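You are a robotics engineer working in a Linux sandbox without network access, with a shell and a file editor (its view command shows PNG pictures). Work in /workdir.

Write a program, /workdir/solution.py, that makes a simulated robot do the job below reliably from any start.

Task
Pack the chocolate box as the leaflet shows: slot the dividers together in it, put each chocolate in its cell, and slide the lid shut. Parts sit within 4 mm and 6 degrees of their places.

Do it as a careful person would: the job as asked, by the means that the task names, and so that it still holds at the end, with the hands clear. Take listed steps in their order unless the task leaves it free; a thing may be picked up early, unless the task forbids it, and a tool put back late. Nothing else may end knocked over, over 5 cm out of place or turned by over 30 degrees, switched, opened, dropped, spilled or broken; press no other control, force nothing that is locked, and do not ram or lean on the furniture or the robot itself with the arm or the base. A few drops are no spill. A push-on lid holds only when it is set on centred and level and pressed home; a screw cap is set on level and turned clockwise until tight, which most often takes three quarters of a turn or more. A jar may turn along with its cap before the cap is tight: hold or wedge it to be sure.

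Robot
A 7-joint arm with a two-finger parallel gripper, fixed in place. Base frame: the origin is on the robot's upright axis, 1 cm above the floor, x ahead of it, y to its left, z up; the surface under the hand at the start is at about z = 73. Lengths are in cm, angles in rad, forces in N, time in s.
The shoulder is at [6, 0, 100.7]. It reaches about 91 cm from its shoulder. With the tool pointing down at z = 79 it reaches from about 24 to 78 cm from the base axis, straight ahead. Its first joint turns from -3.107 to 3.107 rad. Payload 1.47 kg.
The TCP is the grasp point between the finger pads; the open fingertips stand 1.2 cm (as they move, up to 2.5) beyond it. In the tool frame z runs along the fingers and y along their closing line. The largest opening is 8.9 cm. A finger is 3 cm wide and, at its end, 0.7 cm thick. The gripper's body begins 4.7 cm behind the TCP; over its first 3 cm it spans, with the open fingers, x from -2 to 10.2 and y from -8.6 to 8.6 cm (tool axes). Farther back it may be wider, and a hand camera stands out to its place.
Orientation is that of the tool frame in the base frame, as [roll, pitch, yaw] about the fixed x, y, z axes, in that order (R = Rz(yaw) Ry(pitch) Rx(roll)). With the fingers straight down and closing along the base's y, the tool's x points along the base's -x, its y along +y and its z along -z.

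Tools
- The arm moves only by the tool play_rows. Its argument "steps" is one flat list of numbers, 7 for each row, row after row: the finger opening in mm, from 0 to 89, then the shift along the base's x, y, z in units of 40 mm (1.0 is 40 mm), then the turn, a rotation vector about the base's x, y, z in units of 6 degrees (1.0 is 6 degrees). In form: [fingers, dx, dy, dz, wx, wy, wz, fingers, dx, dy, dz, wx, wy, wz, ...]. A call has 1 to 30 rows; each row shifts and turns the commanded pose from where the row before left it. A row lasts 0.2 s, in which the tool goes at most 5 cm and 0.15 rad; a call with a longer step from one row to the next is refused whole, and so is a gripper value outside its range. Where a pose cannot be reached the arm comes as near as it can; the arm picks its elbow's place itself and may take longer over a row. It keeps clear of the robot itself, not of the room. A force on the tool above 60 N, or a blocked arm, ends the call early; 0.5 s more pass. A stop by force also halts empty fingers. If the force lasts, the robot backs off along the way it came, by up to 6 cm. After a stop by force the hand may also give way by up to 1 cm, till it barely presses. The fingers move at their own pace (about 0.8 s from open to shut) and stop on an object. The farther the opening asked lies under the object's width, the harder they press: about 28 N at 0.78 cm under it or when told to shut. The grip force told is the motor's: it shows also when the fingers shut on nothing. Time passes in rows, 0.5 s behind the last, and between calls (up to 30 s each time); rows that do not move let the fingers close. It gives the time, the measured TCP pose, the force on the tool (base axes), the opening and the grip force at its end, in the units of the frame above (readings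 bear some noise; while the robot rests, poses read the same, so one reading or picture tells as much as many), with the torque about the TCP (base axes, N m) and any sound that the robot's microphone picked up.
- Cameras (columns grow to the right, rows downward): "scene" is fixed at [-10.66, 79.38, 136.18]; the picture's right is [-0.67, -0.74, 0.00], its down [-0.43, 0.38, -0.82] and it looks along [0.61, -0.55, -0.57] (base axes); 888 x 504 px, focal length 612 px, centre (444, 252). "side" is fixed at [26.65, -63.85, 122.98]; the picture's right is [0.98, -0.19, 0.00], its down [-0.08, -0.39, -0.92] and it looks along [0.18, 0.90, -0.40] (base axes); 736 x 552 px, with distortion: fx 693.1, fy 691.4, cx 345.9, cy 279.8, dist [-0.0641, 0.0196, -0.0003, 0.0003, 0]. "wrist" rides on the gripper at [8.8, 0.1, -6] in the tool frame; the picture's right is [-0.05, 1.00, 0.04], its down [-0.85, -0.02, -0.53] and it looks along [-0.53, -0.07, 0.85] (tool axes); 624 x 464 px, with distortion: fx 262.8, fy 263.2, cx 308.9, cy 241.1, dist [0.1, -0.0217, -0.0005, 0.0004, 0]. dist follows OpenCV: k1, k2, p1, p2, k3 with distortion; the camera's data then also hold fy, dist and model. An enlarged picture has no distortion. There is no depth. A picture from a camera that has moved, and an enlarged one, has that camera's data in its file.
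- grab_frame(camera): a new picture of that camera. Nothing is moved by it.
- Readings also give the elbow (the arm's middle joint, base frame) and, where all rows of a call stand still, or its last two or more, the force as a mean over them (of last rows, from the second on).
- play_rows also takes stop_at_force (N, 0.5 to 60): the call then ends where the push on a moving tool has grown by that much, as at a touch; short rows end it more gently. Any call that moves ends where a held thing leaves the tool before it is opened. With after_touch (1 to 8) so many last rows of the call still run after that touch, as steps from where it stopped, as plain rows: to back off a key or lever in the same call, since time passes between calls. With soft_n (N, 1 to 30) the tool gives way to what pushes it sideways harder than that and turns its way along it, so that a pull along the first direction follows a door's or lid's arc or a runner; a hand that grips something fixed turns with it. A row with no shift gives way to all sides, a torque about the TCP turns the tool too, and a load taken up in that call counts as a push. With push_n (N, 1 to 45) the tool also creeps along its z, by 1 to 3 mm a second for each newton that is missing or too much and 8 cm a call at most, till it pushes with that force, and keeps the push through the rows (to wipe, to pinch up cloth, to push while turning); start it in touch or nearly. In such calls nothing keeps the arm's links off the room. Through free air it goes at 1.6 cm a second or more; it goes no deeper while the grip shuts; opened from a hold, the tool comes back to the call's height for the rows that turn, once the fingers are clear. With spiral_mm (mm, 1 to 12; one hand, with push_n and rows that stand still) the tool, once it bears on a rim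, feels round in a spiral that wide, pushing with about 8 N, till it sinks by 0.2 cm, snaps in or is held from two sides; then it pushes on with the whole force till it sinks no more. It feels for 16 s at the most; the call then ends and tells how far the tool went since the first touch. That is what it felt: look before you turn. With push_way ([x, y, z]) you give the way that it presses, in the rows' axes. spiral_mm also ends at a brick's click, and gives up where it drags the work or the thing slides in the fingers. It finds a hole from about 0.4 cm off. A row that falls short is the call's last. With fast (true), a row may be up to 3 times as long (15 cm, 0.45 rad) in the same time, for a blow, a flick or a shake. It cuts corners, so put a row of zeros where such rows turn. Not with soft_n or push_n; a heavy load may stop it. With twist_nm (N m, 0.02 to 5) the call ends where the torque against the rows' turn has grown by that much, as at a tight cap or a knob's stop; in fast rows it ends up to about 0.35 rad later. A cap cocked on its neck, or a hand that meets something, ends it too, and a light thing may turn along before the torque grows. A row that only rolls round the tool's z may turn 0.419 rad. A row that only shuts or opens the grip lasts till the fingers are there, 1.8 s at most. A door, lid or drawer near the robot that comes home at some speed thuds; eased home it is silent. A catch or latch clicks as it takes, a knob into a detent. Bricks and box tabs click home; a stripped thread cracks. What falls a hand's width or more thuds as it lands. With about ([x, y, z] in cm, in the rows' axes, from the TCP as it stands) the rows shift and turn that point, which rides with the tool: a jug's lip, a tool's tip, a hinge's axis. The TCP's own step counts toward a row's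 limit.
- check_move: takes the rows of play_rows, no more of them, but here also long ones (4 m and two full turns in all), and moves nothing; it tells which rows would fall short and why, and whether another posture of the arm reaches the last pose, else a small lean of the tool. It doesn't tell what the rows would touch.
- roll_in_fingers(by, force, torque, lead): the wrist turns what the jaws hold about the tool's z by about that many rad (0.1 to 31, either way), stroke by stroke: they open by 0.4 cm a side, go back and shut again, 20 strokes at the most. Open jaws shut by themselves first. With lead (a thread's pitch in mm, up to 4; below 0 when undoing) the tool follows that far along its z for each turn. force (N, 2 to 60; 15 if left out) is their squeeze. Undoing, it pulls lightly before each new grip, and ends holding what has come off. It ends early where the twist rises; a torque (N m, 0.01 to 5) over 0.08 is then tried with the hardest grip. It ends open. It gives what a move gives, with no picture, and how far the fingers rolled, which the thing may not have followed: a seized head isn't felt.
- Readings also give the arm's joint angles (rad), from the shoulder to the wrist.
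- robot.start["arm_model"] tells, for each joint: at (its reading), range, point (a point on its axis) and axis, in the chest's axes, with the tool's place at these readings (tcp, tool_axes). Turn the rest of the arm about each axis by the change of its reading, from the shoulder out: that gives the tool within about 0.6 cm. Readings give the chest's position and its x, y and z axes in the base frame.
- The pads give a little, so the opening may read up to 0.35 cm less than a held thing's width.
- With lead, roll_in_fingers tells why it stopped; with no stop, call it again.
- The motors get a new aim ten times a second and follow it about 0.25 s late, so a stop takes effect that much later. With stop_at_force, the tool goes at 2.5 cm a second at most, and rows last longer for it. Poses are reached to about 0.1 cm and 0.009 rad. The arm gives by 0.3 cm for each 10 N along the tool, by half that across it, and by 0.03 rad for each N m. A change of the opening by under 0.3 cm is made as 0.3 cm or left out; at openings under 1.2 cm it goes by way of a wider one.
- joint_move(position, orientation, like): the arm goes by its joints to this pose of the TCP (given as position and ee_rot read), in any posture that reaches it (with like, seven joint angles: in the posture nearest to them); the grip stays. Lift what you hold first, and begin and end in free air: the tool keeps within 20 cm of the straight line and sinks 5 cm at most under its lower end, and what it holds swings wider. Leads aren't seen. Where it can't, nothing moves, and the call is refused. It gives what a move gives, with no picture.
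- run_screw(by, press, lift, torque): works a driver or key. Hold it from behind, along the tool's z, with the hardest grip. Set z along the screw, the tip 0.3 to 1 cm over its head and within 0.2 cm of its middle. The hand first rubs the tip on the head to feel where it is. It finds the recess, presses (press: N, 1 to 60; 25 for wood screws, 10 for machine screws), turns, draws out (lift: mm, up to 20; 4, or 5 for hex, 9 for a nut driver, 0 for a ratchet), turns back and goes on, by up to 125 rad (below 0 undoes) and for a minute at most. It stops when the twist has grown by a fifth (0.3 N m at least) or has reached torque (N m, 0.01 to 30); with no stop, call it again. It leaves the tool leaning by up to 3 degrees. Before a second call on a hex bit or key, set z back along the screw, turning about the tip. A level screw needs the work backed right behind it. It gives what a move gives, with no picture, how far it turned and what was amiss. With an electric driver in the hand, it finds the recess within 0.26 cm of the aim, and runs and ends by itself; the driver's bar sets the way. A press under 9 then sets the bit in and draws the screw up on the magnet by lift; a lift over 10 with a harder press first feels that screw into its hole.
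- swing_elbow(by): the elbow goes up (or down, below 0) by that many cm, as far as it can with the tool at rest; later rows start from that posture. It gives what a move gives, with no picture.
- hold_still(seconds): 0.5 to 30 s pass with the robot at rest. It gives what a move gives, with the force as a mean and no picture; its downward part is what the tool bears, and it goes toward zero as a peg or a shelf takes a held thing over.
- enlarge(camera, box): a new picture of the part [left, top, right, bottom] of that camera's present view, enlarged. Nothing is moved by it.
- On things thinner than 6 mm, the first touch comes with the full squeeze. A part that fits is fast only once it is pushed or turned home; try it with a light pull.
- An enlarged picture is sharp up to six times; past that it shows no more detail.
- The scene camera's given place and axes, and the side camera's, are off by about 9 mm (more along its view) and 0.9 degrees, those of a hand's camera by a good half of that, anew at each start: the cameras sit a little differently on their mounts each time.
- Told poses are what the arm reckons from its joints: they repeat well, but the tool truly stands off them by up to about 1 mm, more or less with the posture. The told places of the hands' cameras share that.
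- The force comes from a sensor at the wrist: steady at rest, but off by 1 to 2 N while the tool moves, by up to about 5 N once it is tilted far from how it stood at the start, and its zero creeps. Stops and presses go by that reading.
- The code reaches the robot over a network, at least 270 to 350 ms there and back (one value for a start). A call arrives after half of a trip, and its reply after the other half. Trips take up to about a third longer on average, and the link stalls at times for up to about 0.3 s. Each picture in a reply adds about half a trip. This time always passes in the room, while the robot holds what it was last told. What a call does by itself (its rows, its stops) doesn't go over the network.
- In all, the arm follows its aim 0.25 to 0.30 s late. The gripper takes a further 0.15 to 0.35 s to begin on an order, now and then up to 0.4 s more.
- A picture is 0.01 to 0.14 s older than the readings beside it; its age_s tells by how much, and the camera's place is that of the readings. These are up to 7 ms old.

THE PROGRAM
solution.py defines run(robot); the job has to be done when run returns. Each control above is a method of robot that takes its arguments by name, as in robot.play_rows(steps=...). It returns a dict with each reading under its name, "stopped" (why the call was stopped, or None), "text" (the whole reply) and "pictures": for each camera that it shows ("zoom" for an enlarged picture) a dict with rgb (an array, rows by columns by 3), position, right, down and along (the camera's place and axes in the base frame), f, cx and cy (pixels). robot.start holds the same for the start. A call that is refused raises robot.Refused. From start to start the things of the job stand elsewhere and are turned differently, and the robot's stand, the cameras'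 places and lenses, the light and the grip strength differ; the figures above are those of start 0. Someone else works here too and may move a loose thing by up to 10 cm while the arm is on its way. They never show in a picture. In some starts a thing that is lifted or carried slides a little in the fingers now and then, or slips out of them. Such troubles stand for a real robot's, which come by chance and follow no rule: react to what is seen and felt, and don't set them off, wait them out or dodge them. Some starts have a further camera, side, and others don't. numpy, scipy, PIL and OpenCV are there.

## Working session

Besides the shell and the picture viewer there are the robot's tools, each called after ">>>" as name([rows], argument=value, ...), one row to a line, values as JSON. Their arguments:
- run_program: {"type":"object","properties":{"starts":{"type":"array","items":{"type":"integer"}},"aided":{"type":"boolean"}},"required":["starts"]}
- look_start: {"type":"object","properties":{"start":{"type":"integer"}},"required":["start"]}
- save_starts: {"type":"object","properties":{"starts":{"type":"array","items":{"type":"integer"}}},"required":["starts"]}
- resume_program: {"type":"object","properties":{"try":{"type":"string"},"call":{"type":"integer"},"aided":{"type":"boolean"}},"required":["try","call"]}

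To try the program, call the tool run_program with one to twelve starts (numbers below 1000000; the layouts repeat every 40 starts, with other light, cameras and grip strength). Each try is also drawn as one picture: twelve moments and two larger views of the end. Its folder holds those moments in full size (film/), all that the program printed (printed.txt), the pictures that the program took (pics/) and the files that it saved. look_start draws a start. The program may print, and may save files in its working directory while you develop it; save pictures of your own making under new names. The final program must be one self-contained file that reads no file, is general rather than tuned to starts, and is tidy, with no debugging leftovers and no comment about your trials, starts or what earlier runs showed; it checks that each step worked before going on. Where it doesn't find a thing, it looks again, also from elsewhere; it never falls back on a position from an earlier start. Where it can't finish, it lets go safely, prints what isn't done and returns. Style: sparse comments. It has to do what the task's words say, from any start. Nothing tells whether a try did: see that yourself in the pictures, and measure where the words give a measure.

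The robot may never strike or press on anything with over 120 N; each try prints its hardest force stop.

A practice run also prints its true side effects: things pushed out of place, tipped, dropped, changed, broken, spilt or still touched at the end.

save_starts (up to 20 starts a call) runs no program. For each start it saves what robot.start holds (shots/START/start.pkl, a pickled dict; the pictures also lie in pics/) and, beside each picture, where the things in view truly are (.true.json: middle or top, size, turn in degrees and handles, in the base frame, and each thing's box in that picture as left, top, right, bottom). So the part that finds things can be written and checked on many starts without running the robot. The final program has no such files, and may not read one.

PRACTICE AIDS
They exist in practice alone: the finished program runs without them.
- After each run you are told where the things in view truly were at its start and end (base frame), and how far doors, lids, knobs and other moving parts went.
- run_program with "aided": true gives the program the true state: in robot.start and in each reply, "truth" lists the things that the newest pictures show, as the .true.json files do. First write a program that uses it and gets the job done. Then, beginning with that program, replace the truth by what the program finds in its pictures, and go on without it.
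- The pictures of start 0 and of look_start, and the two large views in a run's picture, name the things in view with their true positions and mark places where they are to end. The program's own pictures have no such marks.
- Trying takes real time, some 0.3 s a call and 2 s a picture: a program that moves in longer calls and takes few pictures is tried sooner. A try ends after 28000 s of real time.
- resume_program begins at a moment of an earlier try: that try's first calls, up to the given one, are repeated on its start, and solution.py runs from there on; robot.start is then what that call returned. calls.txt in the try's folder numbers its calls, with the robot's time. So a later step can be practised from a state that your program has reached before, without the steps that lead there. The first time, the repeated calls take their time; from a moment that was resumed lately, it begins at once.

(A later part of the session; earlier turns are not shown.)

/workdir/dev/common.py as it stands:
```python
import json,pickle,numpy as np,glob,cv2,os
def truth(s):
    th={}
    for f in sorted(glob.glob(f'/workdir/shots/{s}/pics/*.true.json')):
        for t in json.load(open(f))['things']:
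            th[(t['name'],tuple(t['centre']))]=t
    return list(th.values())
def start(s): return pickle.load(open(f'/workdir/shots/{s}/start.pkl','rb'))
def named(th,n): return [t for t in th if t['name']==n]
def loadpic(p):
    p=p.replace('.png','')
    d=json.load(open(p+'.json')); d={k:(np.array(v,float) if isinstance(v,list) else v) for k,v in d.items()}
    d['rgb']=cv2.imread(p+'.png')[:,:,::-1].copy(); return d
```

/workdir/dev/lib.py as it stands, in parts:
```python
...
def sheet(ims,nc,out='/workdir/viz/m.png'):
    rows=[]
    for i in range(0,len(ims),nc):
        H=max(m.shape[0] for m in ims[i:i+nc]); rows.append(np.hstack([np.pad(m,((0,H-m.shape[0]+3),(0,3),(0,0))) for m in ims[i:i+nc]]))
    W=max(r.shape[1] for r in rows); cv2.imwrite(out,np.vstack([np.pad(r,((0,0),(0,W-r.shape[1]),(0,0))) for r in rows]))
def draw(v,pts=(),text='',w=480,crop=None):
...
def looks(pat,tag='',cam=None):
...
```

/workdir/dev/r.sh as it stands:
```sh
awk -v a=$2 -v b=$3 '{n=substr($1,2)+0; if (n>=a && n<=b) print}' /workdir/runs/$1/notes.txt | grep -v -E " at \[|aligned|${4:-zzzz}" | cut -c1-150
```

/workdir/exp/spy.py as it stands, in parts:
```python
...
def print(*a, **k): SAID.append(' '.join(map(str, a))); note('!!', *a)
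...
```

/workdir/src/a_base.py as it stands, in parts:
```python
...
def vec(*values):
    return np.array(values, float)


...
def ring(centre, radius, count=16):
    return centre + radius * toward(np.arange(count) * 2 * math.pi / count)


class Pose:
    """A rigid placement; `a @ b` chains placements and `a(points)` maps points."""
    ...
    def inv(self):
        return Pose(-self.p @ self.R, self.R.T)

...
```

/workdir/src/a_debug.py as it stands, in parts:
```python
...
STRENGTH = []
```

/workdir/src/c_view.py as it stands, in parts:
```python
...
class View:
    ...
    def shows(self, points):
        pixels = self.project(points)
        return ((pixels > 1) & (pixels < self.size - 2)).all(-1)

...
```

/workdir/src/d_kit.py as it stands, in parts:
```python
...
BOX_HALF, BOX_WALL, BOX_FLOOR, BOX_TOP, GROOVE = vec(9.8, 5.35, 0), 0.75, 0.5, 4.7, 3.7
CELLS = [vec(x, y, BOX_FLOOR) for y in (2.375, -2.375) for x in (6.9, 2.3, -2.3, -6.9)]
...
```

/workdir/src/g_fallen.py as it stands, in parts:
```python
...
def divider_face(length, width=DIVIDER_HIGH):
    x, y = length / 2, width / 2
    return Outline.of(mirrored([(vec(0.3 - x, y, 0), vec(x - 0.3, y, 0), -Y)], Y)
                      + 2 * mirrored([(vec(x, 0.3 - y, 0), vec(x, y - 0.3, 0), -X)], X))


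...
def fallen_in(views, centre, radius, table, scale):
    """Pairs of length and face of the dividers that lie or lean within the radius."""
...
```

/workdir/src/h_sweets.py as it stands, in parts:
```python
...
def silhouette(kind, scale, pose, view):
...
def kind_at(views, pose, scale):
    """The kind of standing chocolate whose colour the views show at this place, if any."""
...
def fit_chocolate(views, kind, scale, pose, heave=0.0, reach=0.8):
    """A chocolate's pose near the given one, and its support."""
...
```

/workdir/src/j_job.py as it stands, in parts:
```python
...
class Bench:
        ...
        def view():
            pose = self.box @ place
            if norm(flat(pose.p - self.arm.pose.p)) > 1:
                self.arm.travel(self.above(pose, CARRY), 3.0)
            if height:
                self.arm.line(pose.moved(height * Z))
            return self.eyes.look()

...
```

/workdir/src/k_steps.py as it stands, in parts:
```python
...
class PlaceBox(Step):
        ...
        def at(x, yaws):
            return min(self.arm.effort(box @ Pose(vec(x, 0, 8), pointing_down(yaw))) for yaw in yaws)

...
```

```bash
cd /workdir/dev && export OMP_NUM_THREADS=1 OPENBLAS_NUM_THREADS=1; python judge.py 074 | grep -E "^074" | cut -c1-70; echo == 111; grep -E "!!|dividers|pushed|dragged|examined|scoop" ../runs/074_start111/notes.txt | cut -c1-130 | head -32; echo == 116; grep -E "!!" ../runs/074_start116/notes.txt | cut -c1-110
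```

```text
074_start102 OK  div 0.10/0 choc 0.21/0 lid 0.13/0
074_start103 OK  div 0.11/0 choc 0.25/0 lid 0.06/0
074_start110 OK  div 0.10/1 choc 0.20/0 lid 0.11/0
074_start111 BAD div 4.29/0 choc 31.55/0 lid 33.93/28
074_start112 OK  div 0.10/0 choc 0.21/0 lid 0.08/0
074_start113 OK  div 0.11/1 choc 0.18/0 lid 0.15/0
074_start114 OK  div 0.14/0 choc 0.26/0 lid 0.11/0
074_start115 OK  div 0.10/0 choc 0.20/0 lid 0.06/0
074_start116 OK  div 0.12/0 choc 0.29/0 lid 0.09/0
074_start117 OK  div 0.09/0 choc 0.22/0 lid 0.10/0
074_start118 OK  div 0.09/0 choc 0.34/0 lid 0.07/0
074_start119 OK  div 0.07/0 choc 0.26/0 lid 0.07/0
== 111
#33 dividers 4 []
#74 dividers 2 []
#106 dividers 1 []
#136 dividers 0 [[8.90 [13.28 57.38 75.81] -0.32 -0.07]]
#142 examined [[8.90 [13.30 57.41 75.61] -0.16 -0.019]]
#145 !! Short divider 3: the fingers did not get hold of the part.
#155 dividers 0 [[8.90 [13.38 57.49 75.09] 0.46 0.06]]
#161 examined [[8.90 [13.29 57.51 75.59] -0.16 -0.015]]
#166 pushed [11.24 4.20 0.000] [11.31 4.16 0.05] None
#166 !! Short divider 3: the divider had to be moved clear.
#175 dividers 0 [[8.90 [15.01 57.66 75.18] 0.28 0.07]]
#182 examined [[8.90 [14.94 57.62 75.63] -0.15 0.012]]
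#186 !! Short divider 3: the fingers did not get hold of the part.
#197 dividers 0 [[8.90 [15.05 57.48 75.17] 0.57 0.08]]
#203 examined [[8.90 [14.97 57.61 75.62] -0.16 0.013]]
#207 pushed [11.19 4.32 -0.000] [11.28 4.26 -0.11] None
#207 !! Short divider 3: the divider had to be moved clear.
#217 dividers 0 [[8.90 [15.99 57.65 75.22] 0.24 0.06]]
#224 examined [[8.90 [15.93 57.62 75.59] -0.15 0.014]]
#228 !! Short divider 3: the fingers did not get hold of the part.
#238 dividers 0 [[8.90 [16.09 57.62 75.24] 0.54 0.06]]
#244 examined [[8.90 [15.97 57.76 75.58] -0.16 0.016]]
#248 pushed [11.20 4.32 -0.000] [11.18 4.34 0.06] None
#248 !! Short divider 3: the divider had to be moved clear.
#257 dividers 0 [[8.90 [16.29 57.65 75.21] 0.23 0.07]]
#264 examined [[8.90 [16.23 57.57 75.53] -0.14 0.001]]
#270 !! Short divider 3: the fingers did not get hold of the part.
#280 dividers 0 [[8.90 [16.30 57.65 75.13] 0.30 0.07]]
#287 examined [[8.90 [16.24 57.61 75.60] -0.15 0.018]]
#290 pushed [11.19 4.34 -0.000] [11.33 4.37 0.08] None
#290 !! Short divider 3: the divider had to be moved clear.
#300 dividers 0 [[8.90 [16.45 57.56 75.19] 0.28 0.06]]
== 116
#238 !! Chocolate 3 (gold): the part slipped out of the fingers.
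#390 !! Chocolate 8 (white): the part slipped out of the fingers.
#408 !! Chocolate 8 (white): the fingers did not get hold of the part.
#516 !! unwind [0.13 0.78 2.42 2.02 -0.69 1.40 0.54]
#549 !! unwind [2.76 -0.18 -0.56 1.78 -0.13 1.13 0.08]
#555 !! unwind [3.00 -0.31 -0.63 2.14 -0.27 0.87 0.20]
#560 !! unwind [2.70 -0.30 -0.39 2.40 -0.20 0.64 0.14]
#579 !! Chocolate 8 (white): no white chocolate is to be seen.
#628 !! unwind [0.12 0.78 2.42 2.03 -0.68 1.39 0.52]
#652 !! unwind [2.72 -0.17 -0.53 1.78 -0.12 1.13 0.07]
#658 !! unwind [3.00 -0.30 -0.63 2.14 -0.27 0.87 0.19]
#663 !! unwind [2.67 -0.29 -0.36 2.40 -0.18 0.64 0.12]
#673 !! Chocolate 8 (white): no white chocolate is to be seen.
#674 !! unwind [-0.53 0.83 2.29 2.68 -1.32 1.28 1.59]
#717 !! unwind [2.75 -0.21 -0.55 2.01 -0.30 0.99 0.23]
#722 !! unwind [3.05 -0.09 -0.96 2.22 -0.22 0.66 0.17]
#745 !! unwind [2.76 -0.17 -0.56 1.78 -0.13 1.13 0.08]
#751 !! unwind [2.50 0.13 -0.62 2.00 -0.27 0.76 0.27]
#772 !! Chocolate 8 (white): no white chocolate is to be seen.
#773 !! unwind [-0.65 1.03 2.35 2.72 -1.29 1.28 1.11]
#858 !! The box is packed and its lid is shut.
```

```bash
cd /workdir/dev && export OMP_NUM_THREADS=1 OPENBLAS_NUM_THREADS=1; bash r.sh 074_start111 70 110 "lower|box|in hand" | head -14; cat > t_111.py <<'E'
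from lib import *
ims=[]
last=None
for l in looks('074_start111',cam='wrist'):
    T=[(t['centre'],t['tilt'],t['yaw']) for t in l.truth if t['name']=='short divider' and t['centre'][1]>57]
    if T and T!=last and l.call<190: print(l.call,T,round(l.table,2)); last=T
    if l.call in (74,76,142,161,287): ims.append(draw(l.view,text=l.call,w=310,crop=ring(vec(14,56,l.table+1.5),9)))
last=None
for l in looks('074_start116',cam='wrist'):
    T=[(t['centre'],t['tilt']) for t in l.truth if t['name'].startswith('white') and l.box and not (abs(l.box.inv()(vec(*t['centre'])))<BOX_HALF)[:2].all()]
    if T and l.call>385 and (T!=last or 408<l.call<424) and l.view.shows(vec(*T[0][0])): 
        print(l.call,T); last=T
        if len(ims)<10: ims.append(draw(l.view,text=l.call,w=310,crop=ring(vec(*T[0][0]),6)))
sheet(ims,5)
E
python t_111.py; bash r.sh 074_start116 390 430; bash r.sh 074_start116 774 800 joints | head
```

```text
#70 The long divider 1.00 0.001 0.004
#74 dividers 2 []
#74 grip [2.05 0.000 1.34] 0.000 0 1.30
#76 hover 1.00
#78 took 0.29 0.28 19.60 [0.018 0.005 0.03]
#97 gap [-0.013 0.07 -0.001] [-0.30 0.20 2.10]
#102 Short divider 1 1.00 0.07 0.007
#106 dividers 1 []
#106 grip [2.05 0.000 1.34] 0.000 0 1.30
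#108 hover 0.98
#110 took 0.29 0.28 19.50 [-0.016 -0.04 0.03]
2 [([13.1, 58.2, 75.5], 0, -168.0)] 74.0
44 [([13.3, 57.4, 74.9], 64, -160.0)] 73.62
149 [([13.3, 57.5, 74.9], 64, -160.0)] 73.62
169 [([14.9, 57.6, 74.9], 64, -159.0)] 73.62
386 [([36.9, 23.4, 76.2], 0)]
393 [([22.4, 36.3, 75.6], 0)]
412 [([22.3, 36.3, 75.6], 0)]
414 [([22.3, 36.3, 75.6], 0)]
417 [([22.3, 36.3, 75.6], 0)]
420 [([22.3, 36.3, 75.6], 0)]
422 [([22.3, 36.3, 75.6], 0)]
#390 !! Chocolate 8 (white): the part slipped out of the fingers.
#393 box 1.00 [0.019 0.012 0.03]
#393 Chocolate 8 (white) 0.28 False [0.76 -0.62 0.000]
#398 sweets 1
#403 tumbled [[white 74.00 0.04]]
#405 hover 1.00 [-0.08 0.08 0.000] 0.000
#408 took 2.21 2.70 0.10 [0.02 0.07 0.25]
#408 !! Chocolate 8 (white): the fingers did not get hold of the part.
#412 box 1.00 [-0.03 -0.015 -0.017]
#412 Chocolate 8 (white) 0.20 False [0.76 -0.41 0.000]
#417 sweets 1
#422 tumbled [[white 75.00 0.04]]
#424 hover 1.00 [-0.08 0.06 0.000] 0.000
#427 took 2.48 2.70 6.90 [-0.03 -0.07 -0.03]
#430 box 0.91 [0.05 -0.03 -0.03]
#779 box 1.00 [0.02 -0.04 -0.008]
#779 Chocolate 8 (white) 0.64 True [-0.02 0.08 0.000]
#783 lid grip 1.16 0.000 0 4.51
#785 hover 0.89
#790 took 1.36 1.16 21.00 [-0.08 0.019 -0.005]
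#793 box 0.81 [-0.04 0.08 0.04]
#796 lid in hand 1 2 0.99 [-0.05 -0.23 0.09] [0.004 -0.001 0.012]
#798 lid in hand 2 2 0.96 [-0.15 0.15 0.03] [0.008 0.002 -0.001]
```

View /workdir/viz/m.png

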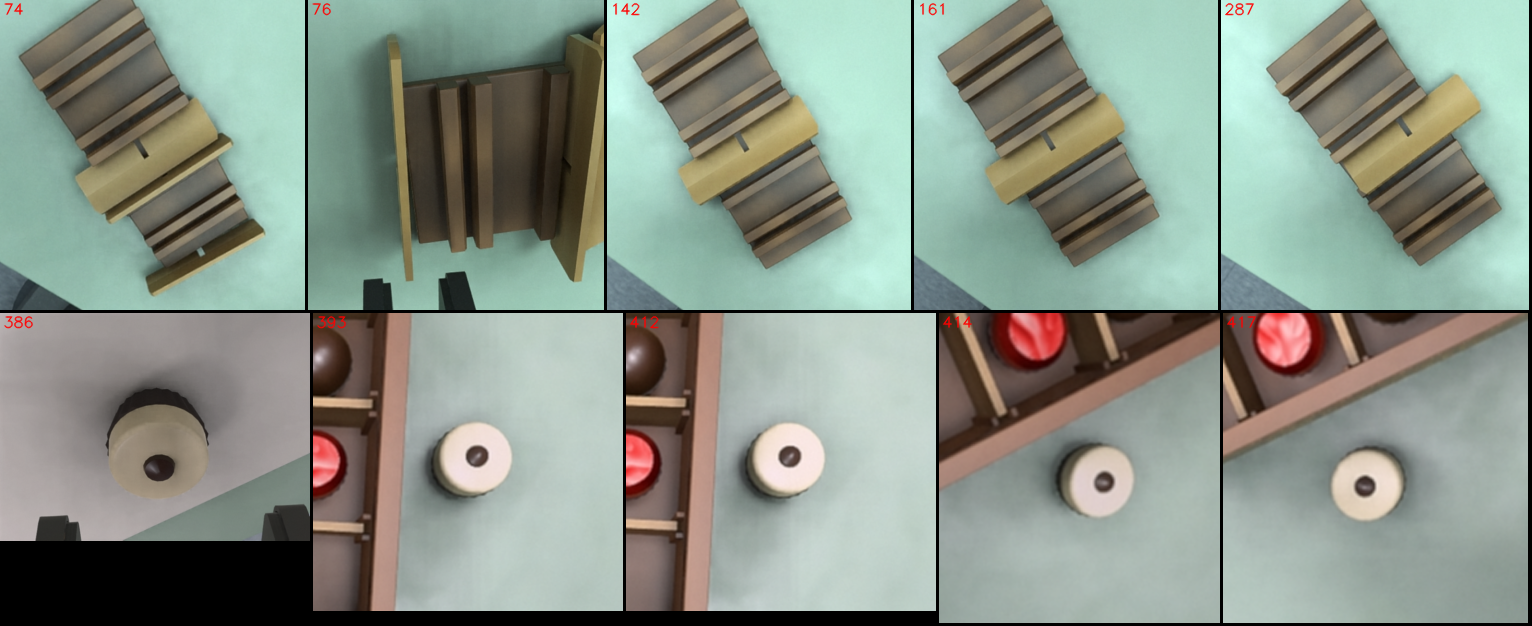

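```bash
cd /workdir/dev && export OMP_NUM_THREADS=1 OPENBLAS_NUM_THREADS=1; grep -E "Chocolate 8 \(white\) [01]" ../runs/074_start116/notes.txt; cat > t_116.py <<'E'
from lib import *
ims=[]
for l in looks('074_start116','Chocolate.done'):
    if l.call>430:
        c=l.box(l.scale*CELLS[7]); p,s=fit_chocolate([l.view],'white',l.scale,Pose(c)); print(l.call,round(s,2),round(STRENGTH[-1],2),kind_at([l.view],p,l.scale))
        if len(ims)<2: ims.append(draw(l.view,[silhouette('white',l.scale,p,l.view).points],l.call,300,ring(c+Z,3.2)))
S=[l for l in looks('074_start111','DividerStock.examine') if l.call<=142]; l=S[0]; V=[s.view for s in S]
F=fallen_in(V,vec(13.3,57.4,75),6,l.table,l.scale); print([(f.p,f.y[2],f.score) for n,f in F])
ims+=[draw(v,[divider_face(n).at(f,l.scale).points for n,f in F],'',310,ring(F[0][1].p,5.5)) for v in V]
sheet(ims,5)
E
python t_116.py
```

```text
#393 Chocolate 8 (white) 0.28 False [0.76 -0.62 0.000]
#412 Chocolate 8 (white) 0.20 False [0.76 -0.41 0.000]
#439 Chocolate 8 (white) 0.50 False [-0.05 0.07 0.000]
#581 Chocolate 8 (white) 0.54 False [-0.05 -0.015 0.000]
#680 Chocolate 8 (white) 0.50 False [-0.018 -0.05 0.000]
#779 Chocolate 8 (white) 0.64 True [-0.02 0.08 0.000]Traceback (most recent call last):
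  File "/workdir/dev/t_116.py", line 5, in <module>
    c=l.box(l.scale*CELLS[7]); p,s=fit_chocolate([l.view],'white',l.scale,Pose(c)); print(l.call,round(s,2),round(STRENGTH[-1],2),kind_at([l.view],p,l.scale))
                                                                                                                  ~~~~~~~~^^^^
IndexError: list index out of range
```

View /workdir/viz/m.png

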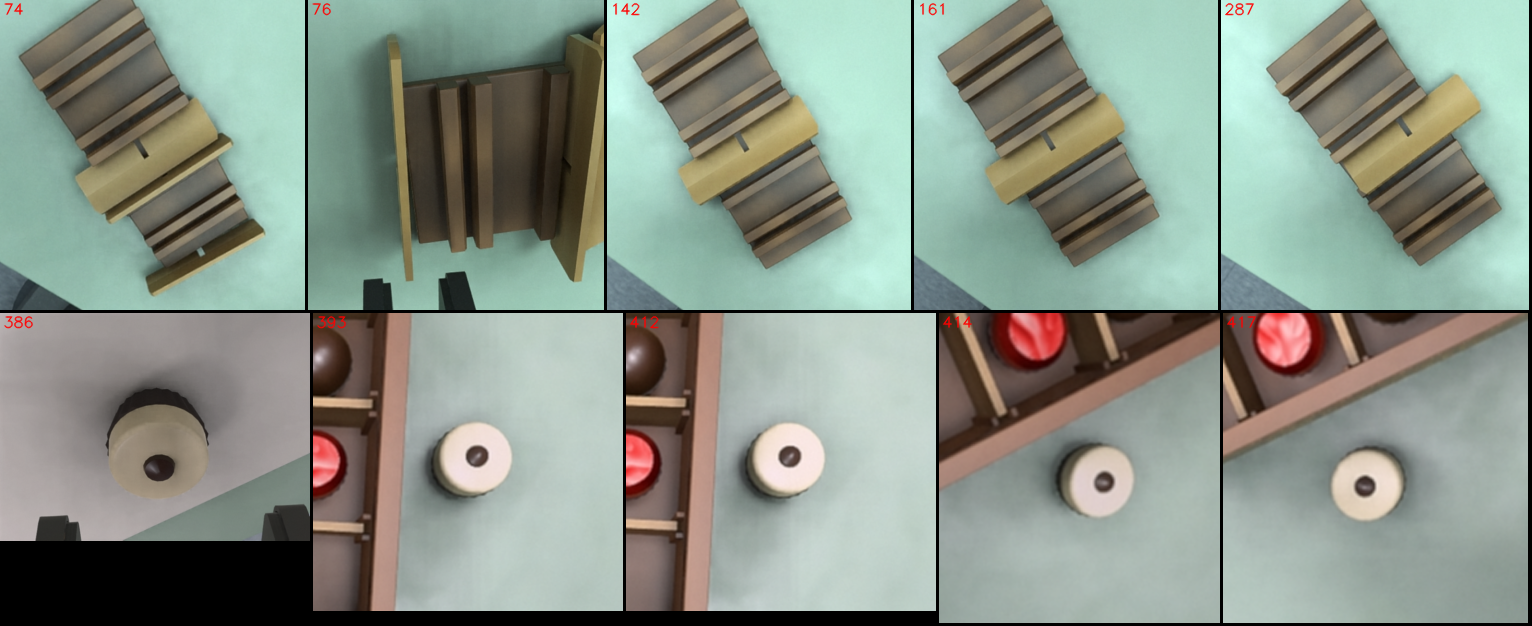

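```bash
cd /workdir/dev && export OMP_NUM_THREADS=1 OPENBLAS_NUM_THREADS=1; sed -i -e 's/round(STRENGTH\[-1\],2),//' -e 's/,f.score//' t_116.py; rm ../viz/m.png; python t_116.py
```

```text
439 0.5 white
581 0.46 white
680 0.57 white
779 0.64 white
[(array([13.303, 57.418, 75.62 ]), -0.16680539283584564)]
```

View /workdir/viz/m.png

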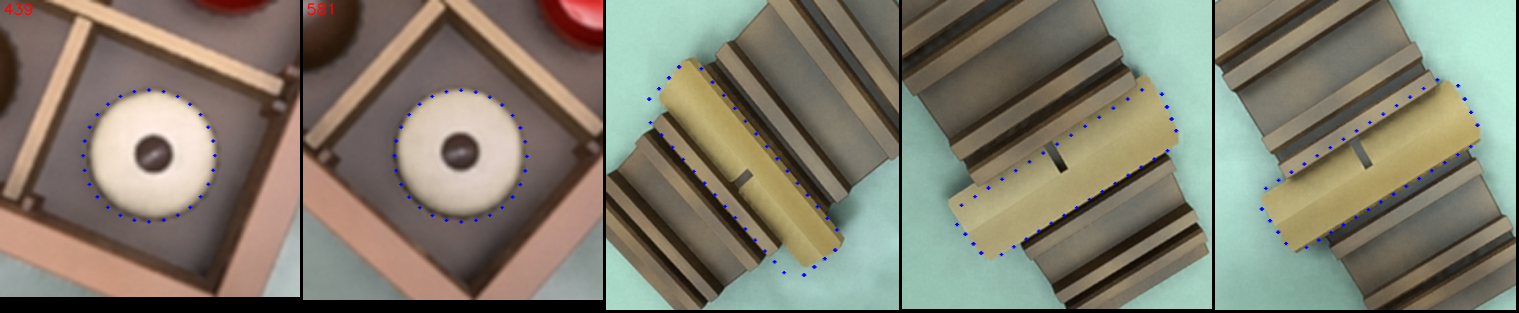

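```bash
cd /workdir && ls && wc -l src/*.py && cat final.py && cat build.sh
```

```text
__pycache__
build.sh
dev
exp
final.py
pics
runs
shots
solution.py
src
start0
viz
   147 src/a_base.py
    18 src/a_debug.py
   224 src/b_arm.py
   218 src/c_view.py
    72 src/c_w.py
    31 src/d_kit.py
    61 src/e_leaflet.py
    85 src/f_box.py
   120 src/g_dividers.py
    52 src/g_fallen.py
   150 src/h_sweets.py
   242 src/j_job.py
  1079 src/k_steps.py
  2499 total
"""Builds the clean solution.py from src/ (drops the debug file and all note/DEBUG statements)."""
import ast, glob, re
text = ''.join(open(f).read().rstrip('\n') + '\n\n\n' for f in sorted(glob.glob('/workdir/src/[a-y]_*.py')) if 'a_debug' not in f)
def is_note(n): return isinstance(n, ast.Expr) and isinstance(n.value, ast.Call) and getattr(n.value.func, 'id', '') == 'note'
drop = set()
for n in ast.walk(ast.parse(text)):
    if is_note(n) or isinstance(n, ast.If) and not n.orelse and ('DEBUG' in ast.dump(n.test) or all(map(is_note, n.body))):
        drop |= set(range(n.lineno, n.end_lineno + 1))
text = '\n'.join(l for i, l in enumerate(text.split('\n'), 1) if i not in drop).rstrip('\n') + '\n'
tree = ast.parse(text)
open('/workdir/solution.py', 'w').write(text)
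for i, l in enumerate(text.split('\n'), 1):
    if len(l) > 120 or re.search(r'\bnote\(|DEBUG|STRENGTH|CALLS', l) or l != l.rstrip(): print(i, len(l), l.strip())
words = re.findall(r'\w+', text)
names = {n.name for n in ast.walk(tree) if isinstance(n, (ast.FunctionDef, ast.ClassDef))} | {n.id for n in ast.walk(tree) if isinstance(n, ast.Name)} | {n.attr for n in ast.walk(tree) if isinstance(n, ast.Attribute) and isinstance(n.ctx, ast.Store)}
import builtins
print('used once:', [n for n in names if words.count(n) == 1 and not hasattr(builtins, n) and not n.startswith('__')])
for f in ast.walk(tree):
    if isinstance(f, ast.FunctionDef):
        st = {n.id for n in ast.walk(f) if isinstance(n, ast.Name) and isinstance(n.ctx, ast.Store)} | {a.arg for a in f.args.args}
        ld = {n.id for n in ast.walk(f) if isinstance(n, ast.Name) and isinstance(n.ctx, ast.Load)}
        if st - ld - {'_', 'self', 'cls'}: print('unused in', f.name, st - ld - {'_', 'self', 'cls'})
print(text.count('\n'), 'lines')
cd /workdir; cat src/[a-y]_*.py "$@" > solution.py; python -m py_compile solution.py && wc -l solution.py
```

```bash
cd /workdir && cat src/k_steps.py | sed -n 1,420p
```

```text
# ---------------------------------------------------------------- the steps

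class Stock:
    """Where to look first for parts of one sort: where one slipped out, then where they were."""

    def __init__(self, bench):
        self.bench, self.spot, self.lost = bench, None, None

    def places(self):
        if self.lost is not None:
            yield self.lost
            self.lost = None
        if self.spot is not None:
            yield self.spot


class Step:
    """A piece of the job: `act` works at it and `done` looks whether it is finished."""

    name, tries = "", 6

    def __init__(self, bench, stock=None):
        self.bench, self.arm, self.eyes, self.scale = bench, bench.arm, bench.eyes, bench.scale
        self.stock, self.attempt = stock or Stock(bench), 0

    def run(self):
        for self.attempt in range(self.tries + 1):
            try:
                if self.attempt and self.done():
                    return
                if self.attempt < self.tries:
                    self.act()
            except Trouble as trouble:
                print(f"{self.name}: {trouble}.")
                note('at', self.arm.pose.p, self.arm.reply['time'], self.arm.reply['stopped'])
                if isinstance(trouble, Slipped) and self.bench.source:
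                    self.stock.lost = flat(self.arm.pose.p) + (self.arm.table + 1.5) * Z
                    self.bench.let_go(self.bench.source[1])
                self.bench.put_back()
        raise Trouble("it did not work after several attempts")

    def make_room(self):
        """Checks each new place of the box, and moves the box if it cannot be worked on there."""
        bench = self.bench
        if bench.station is None or norm(bench.box.p - bench.station) > 2:
            with suppress(Trouble):
                PlaceBox(bench).run()
            bench.station = bench.box.p


def bare_table(view, plan, box, scale, taken):
    """Each grid point's distance from anything but the table top and the box."""
    colour = np.log(cv2.GaussianBlur(plan.picture(view, view.colour, box.p[2]), (0, 0), 0.8) + 8)
    tint = np.dstack([colour[..., 0] - colour[..., 1], colour[..., 2] - colour[..., 1], colour[..., 1]])
    beyond = (abs(box.inv()(plan.ground)) - scale * BOX_HALF)[..., :2].max(2)
    usual = np.nanmedian(tint[(beyond > 2) & (beyond < 7)], 0)
    bare = (abs(tint - usual + (0, 0, 0.15)) < (0.06, 0.06, 0.4)).all(2)
    bare = ndimage.median_filter(bare, 3) | (beyond < 1.8)
    bare[plan.index(taken)] = False
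    return ndimage.distance_transform_edt(np.pad(bare, 1))[1:-1, 1:-1] * plan.cell


class PlaceBox(Step):
    """Moves the box, only if need be: to where the arm can fill and shut it, or back to where it stood."""

    name, tries = "Making room", 3

    def __init__(self, bench, home=None, keep_off=NO_LOAD):
        super().__init__(bench)
        self.home, self.keep_off = home, keep_off

    def awkward(self, box):
        def at(x, yaws):
            return min(self.arm.effort(box @ Pose(vec(x, 0, 8), pointing_down(yaw))) for yaw in yaws)

        across = math.pi / 2, -math.pi / 2
        lid = min(at(10, [yaw]) + at(31, [yaw]) for yaw in across)
        astray = 0 if self.home is None else norm(box.p - self.home)
        return lid if math.isinf(lid) else lid + at(-7, across) + at(0, (0, math.pi)) + max(0, astray - 1)

    def done(self):
        return self.awkward(self.bench.box) < 4

    def act(self):
        bench, arm = self.bench, self.arm
        if self.done():
            return
        arm.asked = WIDE
        goal, grip, lift = self.choose(self.eyes.look_from(ring(bench.box.p, 40), 42))
        bench.look_at_box()
        note('moving box', goal.p - bench.box.p, wrap(goal.yaw - bench.box.yaw) / DEG, lift)
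        bench.hover(bench.box @ grip, 1.9)
        if not bench.track_box(self.eyes.look()):
            raise Trouble("the box is no longer where it was")
        bench.take(bench.box @ grip, BOX_WALL * self.scale)
        try:
            arm.line(arm.pose.moved(lift * Z), 1.0)
            arm.line((goal @ grip).moved(lift * Z), 1.2)
            arm.feel(goal @ grip, 6, 0.3)
        finally:
            held = arm.pose @ grip.inv()
            bench.box = level(flat(held.p) + arm.table * Z, held.yaw)
            bench.let_go(1.9)
            bench.look_at_box()

    def choose(self, view):
        """The nearest easy place for the box, the grip on its wall and how high to lift it."""
        box, scale = self.bench.box, self.scale
        plan = Plan(box.p, 30, 0.3)
        free = bare_table(view, plan, box, scale, self.keep_off)
        foot = scale * BOX_HALF * lattice(np.linspace(-1, 1, 15), np.linspace(-1, 1, 9))
        walls = [pair for side in (1, -1) for pair in grips(scale * vec(0, side * 4.975, 3.55), BOX_WALL)]
        places = []
        for shift, degrees in itertools.product(lattice(range(-12, 13, 2), range(-12, 13, 2)), range(-140, 141, 10)):
            goal = level(box.p + shift, box.yaw + degrees * DEG)
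            room = free[plan.index(goal(foot))].min()
            if room > 0.8:
                cost = 0.1 * norm(shift) + (norm(shift) > 4.5) + abs(degrees) / 60 + max(0, 1.8 - room)
                places.append((cost, goal))
        options = []
        for cost, goal in sorted(places, key=lambda place: place[0]):
            if options and cost > min(option[0] for option in options):
                break
            cost += self.awkward(goal)
            if math.isfinite(cost):
                way = [box.blend(goal, share) for share in np.linspace(0, 1, 11)]
                clear = min(free[plan.index(pose(foot))].min() for pose in way) > 0.6
                options += [(cost + 2 * (not clear) + lean + self.arm.effort(*(pose @ grip for pose in way[::2])) / 3,
                             (goal, grip, 0.7 if clear else 4.8)) for lean, grip in walls if lean < 1.6]
        return cheapest(options, "there is no room to turn the box")


class Divider(Step):
    """Takes a divider off the block and pushes it down between the box's ribs."""

    tries = 9

    def __init__(self, bench, stock, length, x):
        super().__init__(bench, stock)
        self.length = length
        self.name = "The long divider" if length == LONG else f"Short divider {SLOTS.index(x) + 1}"
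        self.seat = level(self.scale * vec(x, 0, BOX_FLOOR + DIVIDER_HIGH), 0 if length == LONG else math.pi / 2)
        self.in_slot, self.tried, self.awkward, self.released = None, [], False, False

    def done(self):
        view = self.bench.look_at_box(self.slant())
        seat, fits = self.bench.box @ self.seat, []
        for height, pitch in itertools.product(np.arange(0, 2.9, 0.4), (0, -1.4, 1.4)):
            guess = seat.nudged(vec(0, 0, height, 0, pitch / self.length, 0))
            pose, score = fit(divider_top(self.length, ends=False), self.scale, guess, [view],
                              (0, 0, 0.3, 0, 0.08, 0), (0.25, 0.2, 0.15, 0.1))
            fits.append((score * min(1.0, 1.5 * shine([view], pose, 0.8 * self.length)), pose))
        score, pose = max(fits, key=lambda pair: pair[0])
        self.in_slot = pose if score > 0.5 else None
        note(self.name, score, pose.p[2] - seat.p[2], pose.tilt, level=2)
        return score > 0.5 and pose.p[2] - seat.p[2] + abs(pose.x[2]) * self.length / 2 < 0.28

    def slant(self):
        """Looking across the divider shows how high it stands."""
        outward = self.bench.box.R.T @ toward(self.arm.bearing(self.bench.box.p))
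        return 0.55 * self.seat.y * (1 if self.seat.y @ outward > 0 else -1)

    def act(self):
        if self.in_slot is not None:
            return self.press()
        self.make_room()
        stock = self.stock
        if self.released:
            stock.lost, stock.across, self.released = self.bench.box(self.seat.p / 2), None, False
        stock.find(self.length)
        try:
            fallen = [face for length, face in stock.fallen if length == self.length]
            options = self.options(stock.standing)
            if fallen and (self.bench.in_box(fallen[0].p) or not options):
                grip = Fallen(self, stock.examine(self.length, fallen[self.attempt % len(fallen)])).fetch()
            else:
                grip = self.fetch(*cheapest(options, "no divider can be gripped"))
            self.insert(grip)
            self.released = True
        except Trouble:
            stock.across = None
            raise

    def seats(self, grip):
        seat = self.bench.box @ self.seat
        return [(self.arm.effort(pose @ grip, self.bench.above(pose @ grip, CARRY)), pose)
                for pose in (seat, seat.reversed())]

    def grips(self, depths):
        """The grips on the faces with which the divider can be put in its slot, with their costs."""
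        spots = (2.3, -2.3, 0, 6.7, -6.7) if self.length == LONG else (2.2, -2.2, 0)
        for x, depth in itertools.product(spots, depths):
            for lean, grip in grips(vec(x * self.scale, 0, -depth), DIVIDER_THICK):
                cost = min(cost for cost, _ in self.seats(grip))
                if math.isfinite(cost):
                    yield cost + lean + (depth < 1) + 0.4 * abs(abs(x) - 2.2) + 0.7 * (x * grip.x[0] > 0), grip

    def options(self, standing):
        options = []
        for part in (pose for length, pose in standing if length == self.length):
            obstacles = self.stock.obstacles(part)
            misses = sum(norm(part.p - spot) < 0.3 for spot in self.tried)
            for (cost, grip), opening in itertools.product(self.grips((1.1, 0.6)), (1.3, 0.8)):
                for skew in sorted(range(-20, 21, 4), key=abs):
                    pose = skewed(part @ grip, skew)
                    effort = self.arm.effort(pose, self.bench.above(pose, HOVER))
                    room = finger_room(pose, opening, obstacles)
                    if math.isfinite(effort) and room > 0.05:
                        cost += effort + abs(skew) / 2 + 8 * max(0, 0.35 - room) + 4 * (misses + (opening < 1))
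                        options.append((cost, (part, grip, skew, opening)))
                        break
        return options

    def fetch(self, part, grip, skew, opening):
        bench = self.bench
        note('grip', grip.p, grip.tilt / DEG, skew, opening, level=2)
        self.tried.append(part.p)
        bench.hover(skewed(part @ grip, skew), opening)
        view = self.eyes.look(around(part, (self.length / 2, 0), 1))
        part, score = fit(divider_top(self.length), self.scale, part, [view],
                          (0.1, 0.2, 0, 0, 0, 0.03), (0.25, 0.2, 0.15, 0.1))
        score *= min(1.0, 1.5 * shine([view], part, self.length * self.scale))
        note('hover', score, level=2)
        if score < 0.45:
            raise Trouble("the divider is no longer where it was")
        bench.take(skewed(part @ grip, skew), DIVIDER_THICK * self.scale, slack=0.17 + abs(skew) / 40)
        grip = part.inv() @ skewed(self.arm.pose, -skew)
        self.arm.rise(CARRY, 1.0)
        return grip

    def insert(self, grip):
        bench, scale = self.bench, self.scale
        seat = bench.box.inv() @ cheapest(self.seats(grip), "the slot is out of reach")
        clear = (BOX_TOP - BOX_FLOOR) * scale + 0.5
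        for aside, along in ((0, 0), (0, 0), (0.1, 0.1), (-0.1, -0.1), (0.15, -0.2), (-0.15, 0.2)):
            grip = self.in_hand(bench.carry_to_box(seat @ grip, clear), grip)
            goal = bench.box @ seat @ grip.moved(vec(along, aside, 0))
            if self.lower(goal):
                return bench.let_go(1.3)
            note('blocked', self.arm.pose.p - goal.p, self.arm.reply['force'])
        raise Trouble("the divider does not go between the ribs")

    def lower(self, goal):
        """Goes just past the rim, the ribs' tops and the notches in turn; False if one of them bears."""
        arm, scale, free = self.arm, self.scale, math.inf
        for height, tolerance in ((BOX_TOP - BOX_FLOOR, 0.06), (DIVIDER_HIGH, 0.045), (DIVIDER_HIGH / 2, None)):
            if tolerance:
                ready = goal.moved((height * scale + 0.35) * Z)
                arm.play(arm.steps(arm.pose, ready, 2.0))
                arm.settle(ready, tolerance, self.length / 2)
            before, free = free, arm.weigh()
            past = goal.moved((height * scale - 0.45) * Z)
            if free - before > 1.3 or arm.feel(past, 5, 0.3) or arm.weigh() - free > 0.9:
                note('bears', height, free - before, arm.reply['force'][2] - free)
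                return False
            note('lower', height, arm.pose.p - goal.p, arm.reply['force'][2] - free)
        arm.feel(goal.moved(-0.1 * Z), 6, 0.3)
        note('gap', arm.pose.p - goal.p, arm.reply['force'], level=2)
        return True

    def in_hand(self, view, grip):
        """The grip as it is now, since the divider may have slid."""
        afar = self.bench.from_afar()
        if afar and self.show_face(afar, grip):
            view, afar = self.eyes.look(), self.bench.from_afar()
        expected = self.arm.pose @ grip.inv()
        part, score = held_divider(view, afar, self.length, self.scale, expected, grip(2 * Z))
        note('in hand', score, expected.inv()(part.p), turn_of(expected.R.T @ part.R), level=2)
        if self.arm.opening < 0.12:
            raise Slipped("the divider is no longer in the fingers")
        return part.inv() @ self.arm.pose if score > 0.5 else grip

    def show_face(self, views, grip):
        """Turns the divider if these cameras see it only end on, and tells whether it did."""
        def breadth(pose):
            return max(abs(unit(view.pose.p - pose.p) @ pose.y) for view in views)

        arm, part = self.arm, self.arm.pose @ grip.inv()
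        if breadth(part) > 0.45:
            return False
        turned = [part.nudged(vec(0, 0, 1.5, 0, 0, degrees * DEG)) for degrees in sorted(range(-45, 46, 15), key=abs)]
        arm.line(turned[0] @ grip)
        arm.line(min(turned, key=lambda pose: arm.effort(pose @ grip) + 10 * max(0, 0.55 - breadth(pose))) @ grip)
        note('shown', breadth(part), breadth(arm.pose @ grip.inv()))
        return True

    def press(self):
        """Presses a divider that stands high in its slot with the shut fingertips."""
        bench, arm, top = self.bench, self.arm, self.in_slot
        x = math.copysign(min(abs(top.x[2]) * 30, 0.25 * self.length), top.x[2])
        seat = bench.box @ self.seat
        poses = [(lean, seat @ grip) for lean, grip in grips(x * X, 0, np.arange(4) * math.pi / 2)]
        pose = cheapest([(3 * lean + arm.effort(pose), pose) for lean, pose in poses], "the slot is out of reach")
        arm.asked = 0
        arm.travel(bench.above(pose, CARRY))
        arm.feel(pose.moved(-0.4 * Z), 15, 0.3)


class Fallen:
    """Gets a fallen divider between the pads; one that lies flat is first laid on the box's wall."""

    def __init__(self, step, face):
        self.step, self.bench, self.arm, self.face = step, step.bench, step.arm, face
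        self.width, self.half = step.scale * DIVIDER_HIGH, step.scale * step.length / 2
        self.stood = Pose(vec(0, self.width, -DIVIDER_THICK) / 2, turn(-X * 90 * DEG))
        self.obstacles = np.vstack([step.stock.obstacles(face), step.stock.block])
        self.holds = list(step.grips([1.2]))

    def fetch(self):
        options = self.scoops(self.face, self.obstacles) if self.face.y[2] > 0.6 else []
        if not options:
            options = self.scoops(self.lay_on_wall(), None)
        grip, pose, opening = cheapest(options, "the divider is out of reach")
        arm, start = self.arm, pose.moved(-1.7 * pose.z)
        self.bench.hover(start, opening)
        if arm.feel(start, 4.5) or arm.feel(pose, 4.5, 0.3):
            raise Trouble("the fingers met something on the way down")
        arm.jaws(0)
        note('scoop', arm.opening, arm.reply['force'], arm.pose.p - pose.p, pose.tilt / DEG)
        upright = level(self.face.p + (self.width - 1.5) * Z, self.face.yaw)
        self.bench.source = min(upright @ grip, upright.reversed() @ grip, key=arm.effort), opening
        arm.play(arm.steps(arm.pose, arm.pose.moved(2.8 * Z - 0.8 * pose.z), 0.3))
        arm.rise(CARRY, 1.0)
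        note('scooped', arm.opening)
        if arm.opening < 0.12:
            raise Slipped("the fingers did not get hold of the part")
        return grip.moved(0.3 * (opening - 1.3) * Z)

    def scoops(self, face, obstacles):
        """Grips on the faces in which the fingers come in aslant and the divider turns to follow them."""
        options = []
        for (cost, grip), skew in itertools.product(self.holds, range(-40, 41, 10)):
            pose = face @ self.stood @ Pose(-0.75 * Z, turn(X * skew * DEG)) @ grip.moved(0.75 * Z)
            opening = 1.3 + abs(skew) / 45
            if pose.z[2] < -0.6 and (obstacles is None or finger_room(pose, opening, obstacles) > 0):
                cost += self.arm.effort(pose.moved(2 * Z), self.bench.above(pose, CARRY))
                options.append((cost + abs(skew) / 10 + 12 * grip.tilt, (grip, pose, opening)))
        return [option for option in options if math.isfinite(option[0])]

    def rests(self):
        """Places on the box's walls, with the top edge jutting out, and the costs of the new grip there."""
        box = self.bench.box
        walls = [(x, side * 5.05, (1 - side) * math.pi / 2) for x in (0, -4, 4) for side in (1, -1)]
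        for x, y, yaw in walls + [(-9.5, 0, math.pi / 2)]:
            rest = level(self.step.scale * vec(x, y, BOX_TOP + DIVIDER_THICK), yaw)
            room = np.linalg.norm(flat(self.obstacles - (box @ rest)(9 * Y)), axis=1).min()
            cost = min((cost for cost, _ in self.scoops(box @ rest, None)), default=math.inf)
            yield cost + max(0, 6 - room) + abs(x) / 20, rest

    def edge_grips(self):
        """Grips across the divider's height, with the fingertips as level as the pads allow."""
        bench, rests, options = self.bench, list(self.rests()), []
        for x in np.arange(0.6 - self.half, self.half - 0.5, 0.7):
            for lean, grip in grips(vec(x, 0, -0.6), self.width):
                skew = np.clip(math.asin((self.face @ grip).y[2]) / DEG, -12, 12)
                pose = skewed(self.face @ grip, skew).moved(-abs(skew) / 40 * Z)
                room = finger_room(pose.moved(0.3 * Z), self.width + 0.7, self.obstacles)
                if room > 0:
                    cost = (self.arm.effort(pose, bench.above(pose, HOVER)) + 12 * abs(pose.x[2])
                            + 0.3 * (lean + abs(x)) + 6 * max(0, 0.6 - room))
                    options += [(cost + more + self.arm.effort(bench.above(bench.box @ rest @ grip, CARRY)),
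                                 (pose, skew, rest)) for more, rest in rests]
        return [option for option in options if math.isfinite(option[0])]

    def lay_on_wall(self):
        bench, arm = self.bench, self.arm
        options = [] if self.step.awkward else self.edge_grips()
        self.step.awkward = bool(options)  # until the grip has held
        if not options:
            self.free()
            raise Trouble("the divider had to be moved clear")
        pose, skew, rest = cheapest(options, "")
        bench.hover(pose, self.width + 0.7)
        bench.take(pose.moved(-0.5 * Z), self.width, self.width - 0.6,
                   short=1.2 + abs(skew) / 40 + 1.5 * abs(pose.x[2]))
        grip = self.face.inv() @ skewed(arm.pose, -skew)
        grip = grip.moved(-grip.p[1] * Y)
        note('rest', rest.p, grip.p, skew)
        arm.rise(CARRY, 1.0)
        self.step.awkward = False
        bench.carry_to_box(rest @ grip)
        goal = bench.box @ rest @ grip
        arm.settle(bench.above(goal, HOVER), 0.06, self.half)
        arm.feel(goal.moved(-0.3 * Z), 3, 0.3)
        note('laid', arm.pose.p - goal.p, arm.reply['force'], arm.opening)
        bench.let_go(self.width + 0.7)
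        self.step.stock.lost = (bench.box @ rest).p
        return bench.box @ rest

    def room(self, shift):
        """How good a place the divider would have, moved by this much: clear of things, yet near the box."""
        spots = self.face(lattice(vec(0, -0.7, 0.7) * self.half, (0,))) + shift
        clear = np.linalg.norm(flat(self.obstacles - spots[:, None]), axis=2).min(1)
        return np.minimum(clear, 4).mean() - 0.05 * norm(spots[0] - self.bench.box.p)

    def free(self):
        """Moves the divider to where there is more room: a flat one is drawn, any other pushed."""
        bench, arm, face = self.bench, self.arm, self.face
        if face.tilt < 0.2 and face.p[2] < arm.table + 1.2:
            shift = max(4 * toward(face.yaw + np.arange(8) * 45 * DEG), key=self.room)
            roomy = np.linalg.norm(flat(self.obstacles - face.p - shift), axis=1).min() > 3
            return bench.drag(face(lattice(vec(0, -0.5, 0.5) * self.half, (0,))), shift, roomy * 50 * DEG)
        pose, shift = cheapest(self.pushes(), "the divider cannot be got at")
        bench.hover(pose, 0)
        arm.settle(bench.above(pose, HOVER), 0.07, 4)
        arm.feel(pose, 3)
        arm.feel(arm.pose.moved(shift), 8)
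        note('pushed', shift, arm.pose.p - pose.p, arm.reply['stopped'])

    def pushes(self):
        """Pushes that topple a divider standing on its head, or else shift it along and off the block."""
        bench, face = self.bench, self.face
        high = face(math.copysign(self.width / 2, face.y[2]) * Y) - 0.5 * Z
        beneath = np.linalg.norm(flat(self.step.stock.block - face.p), axis=1) < 2.6
        on_block = beneath.sum() > 20 and abs(face.x[2]) < 0.07
        far = 12 if on_block else 5
        if on_block:
            high[2] = max(high[2] - 0.4, self.arm.table + BLOCK_TOP * bench.scale + 0.14)
        if face.y[2] < -0.7:
            pushes = [(high + x * face.x, -unit(flat(face.z)), 5) for x in (0, 1 - self.half, self.half - 1)]
```

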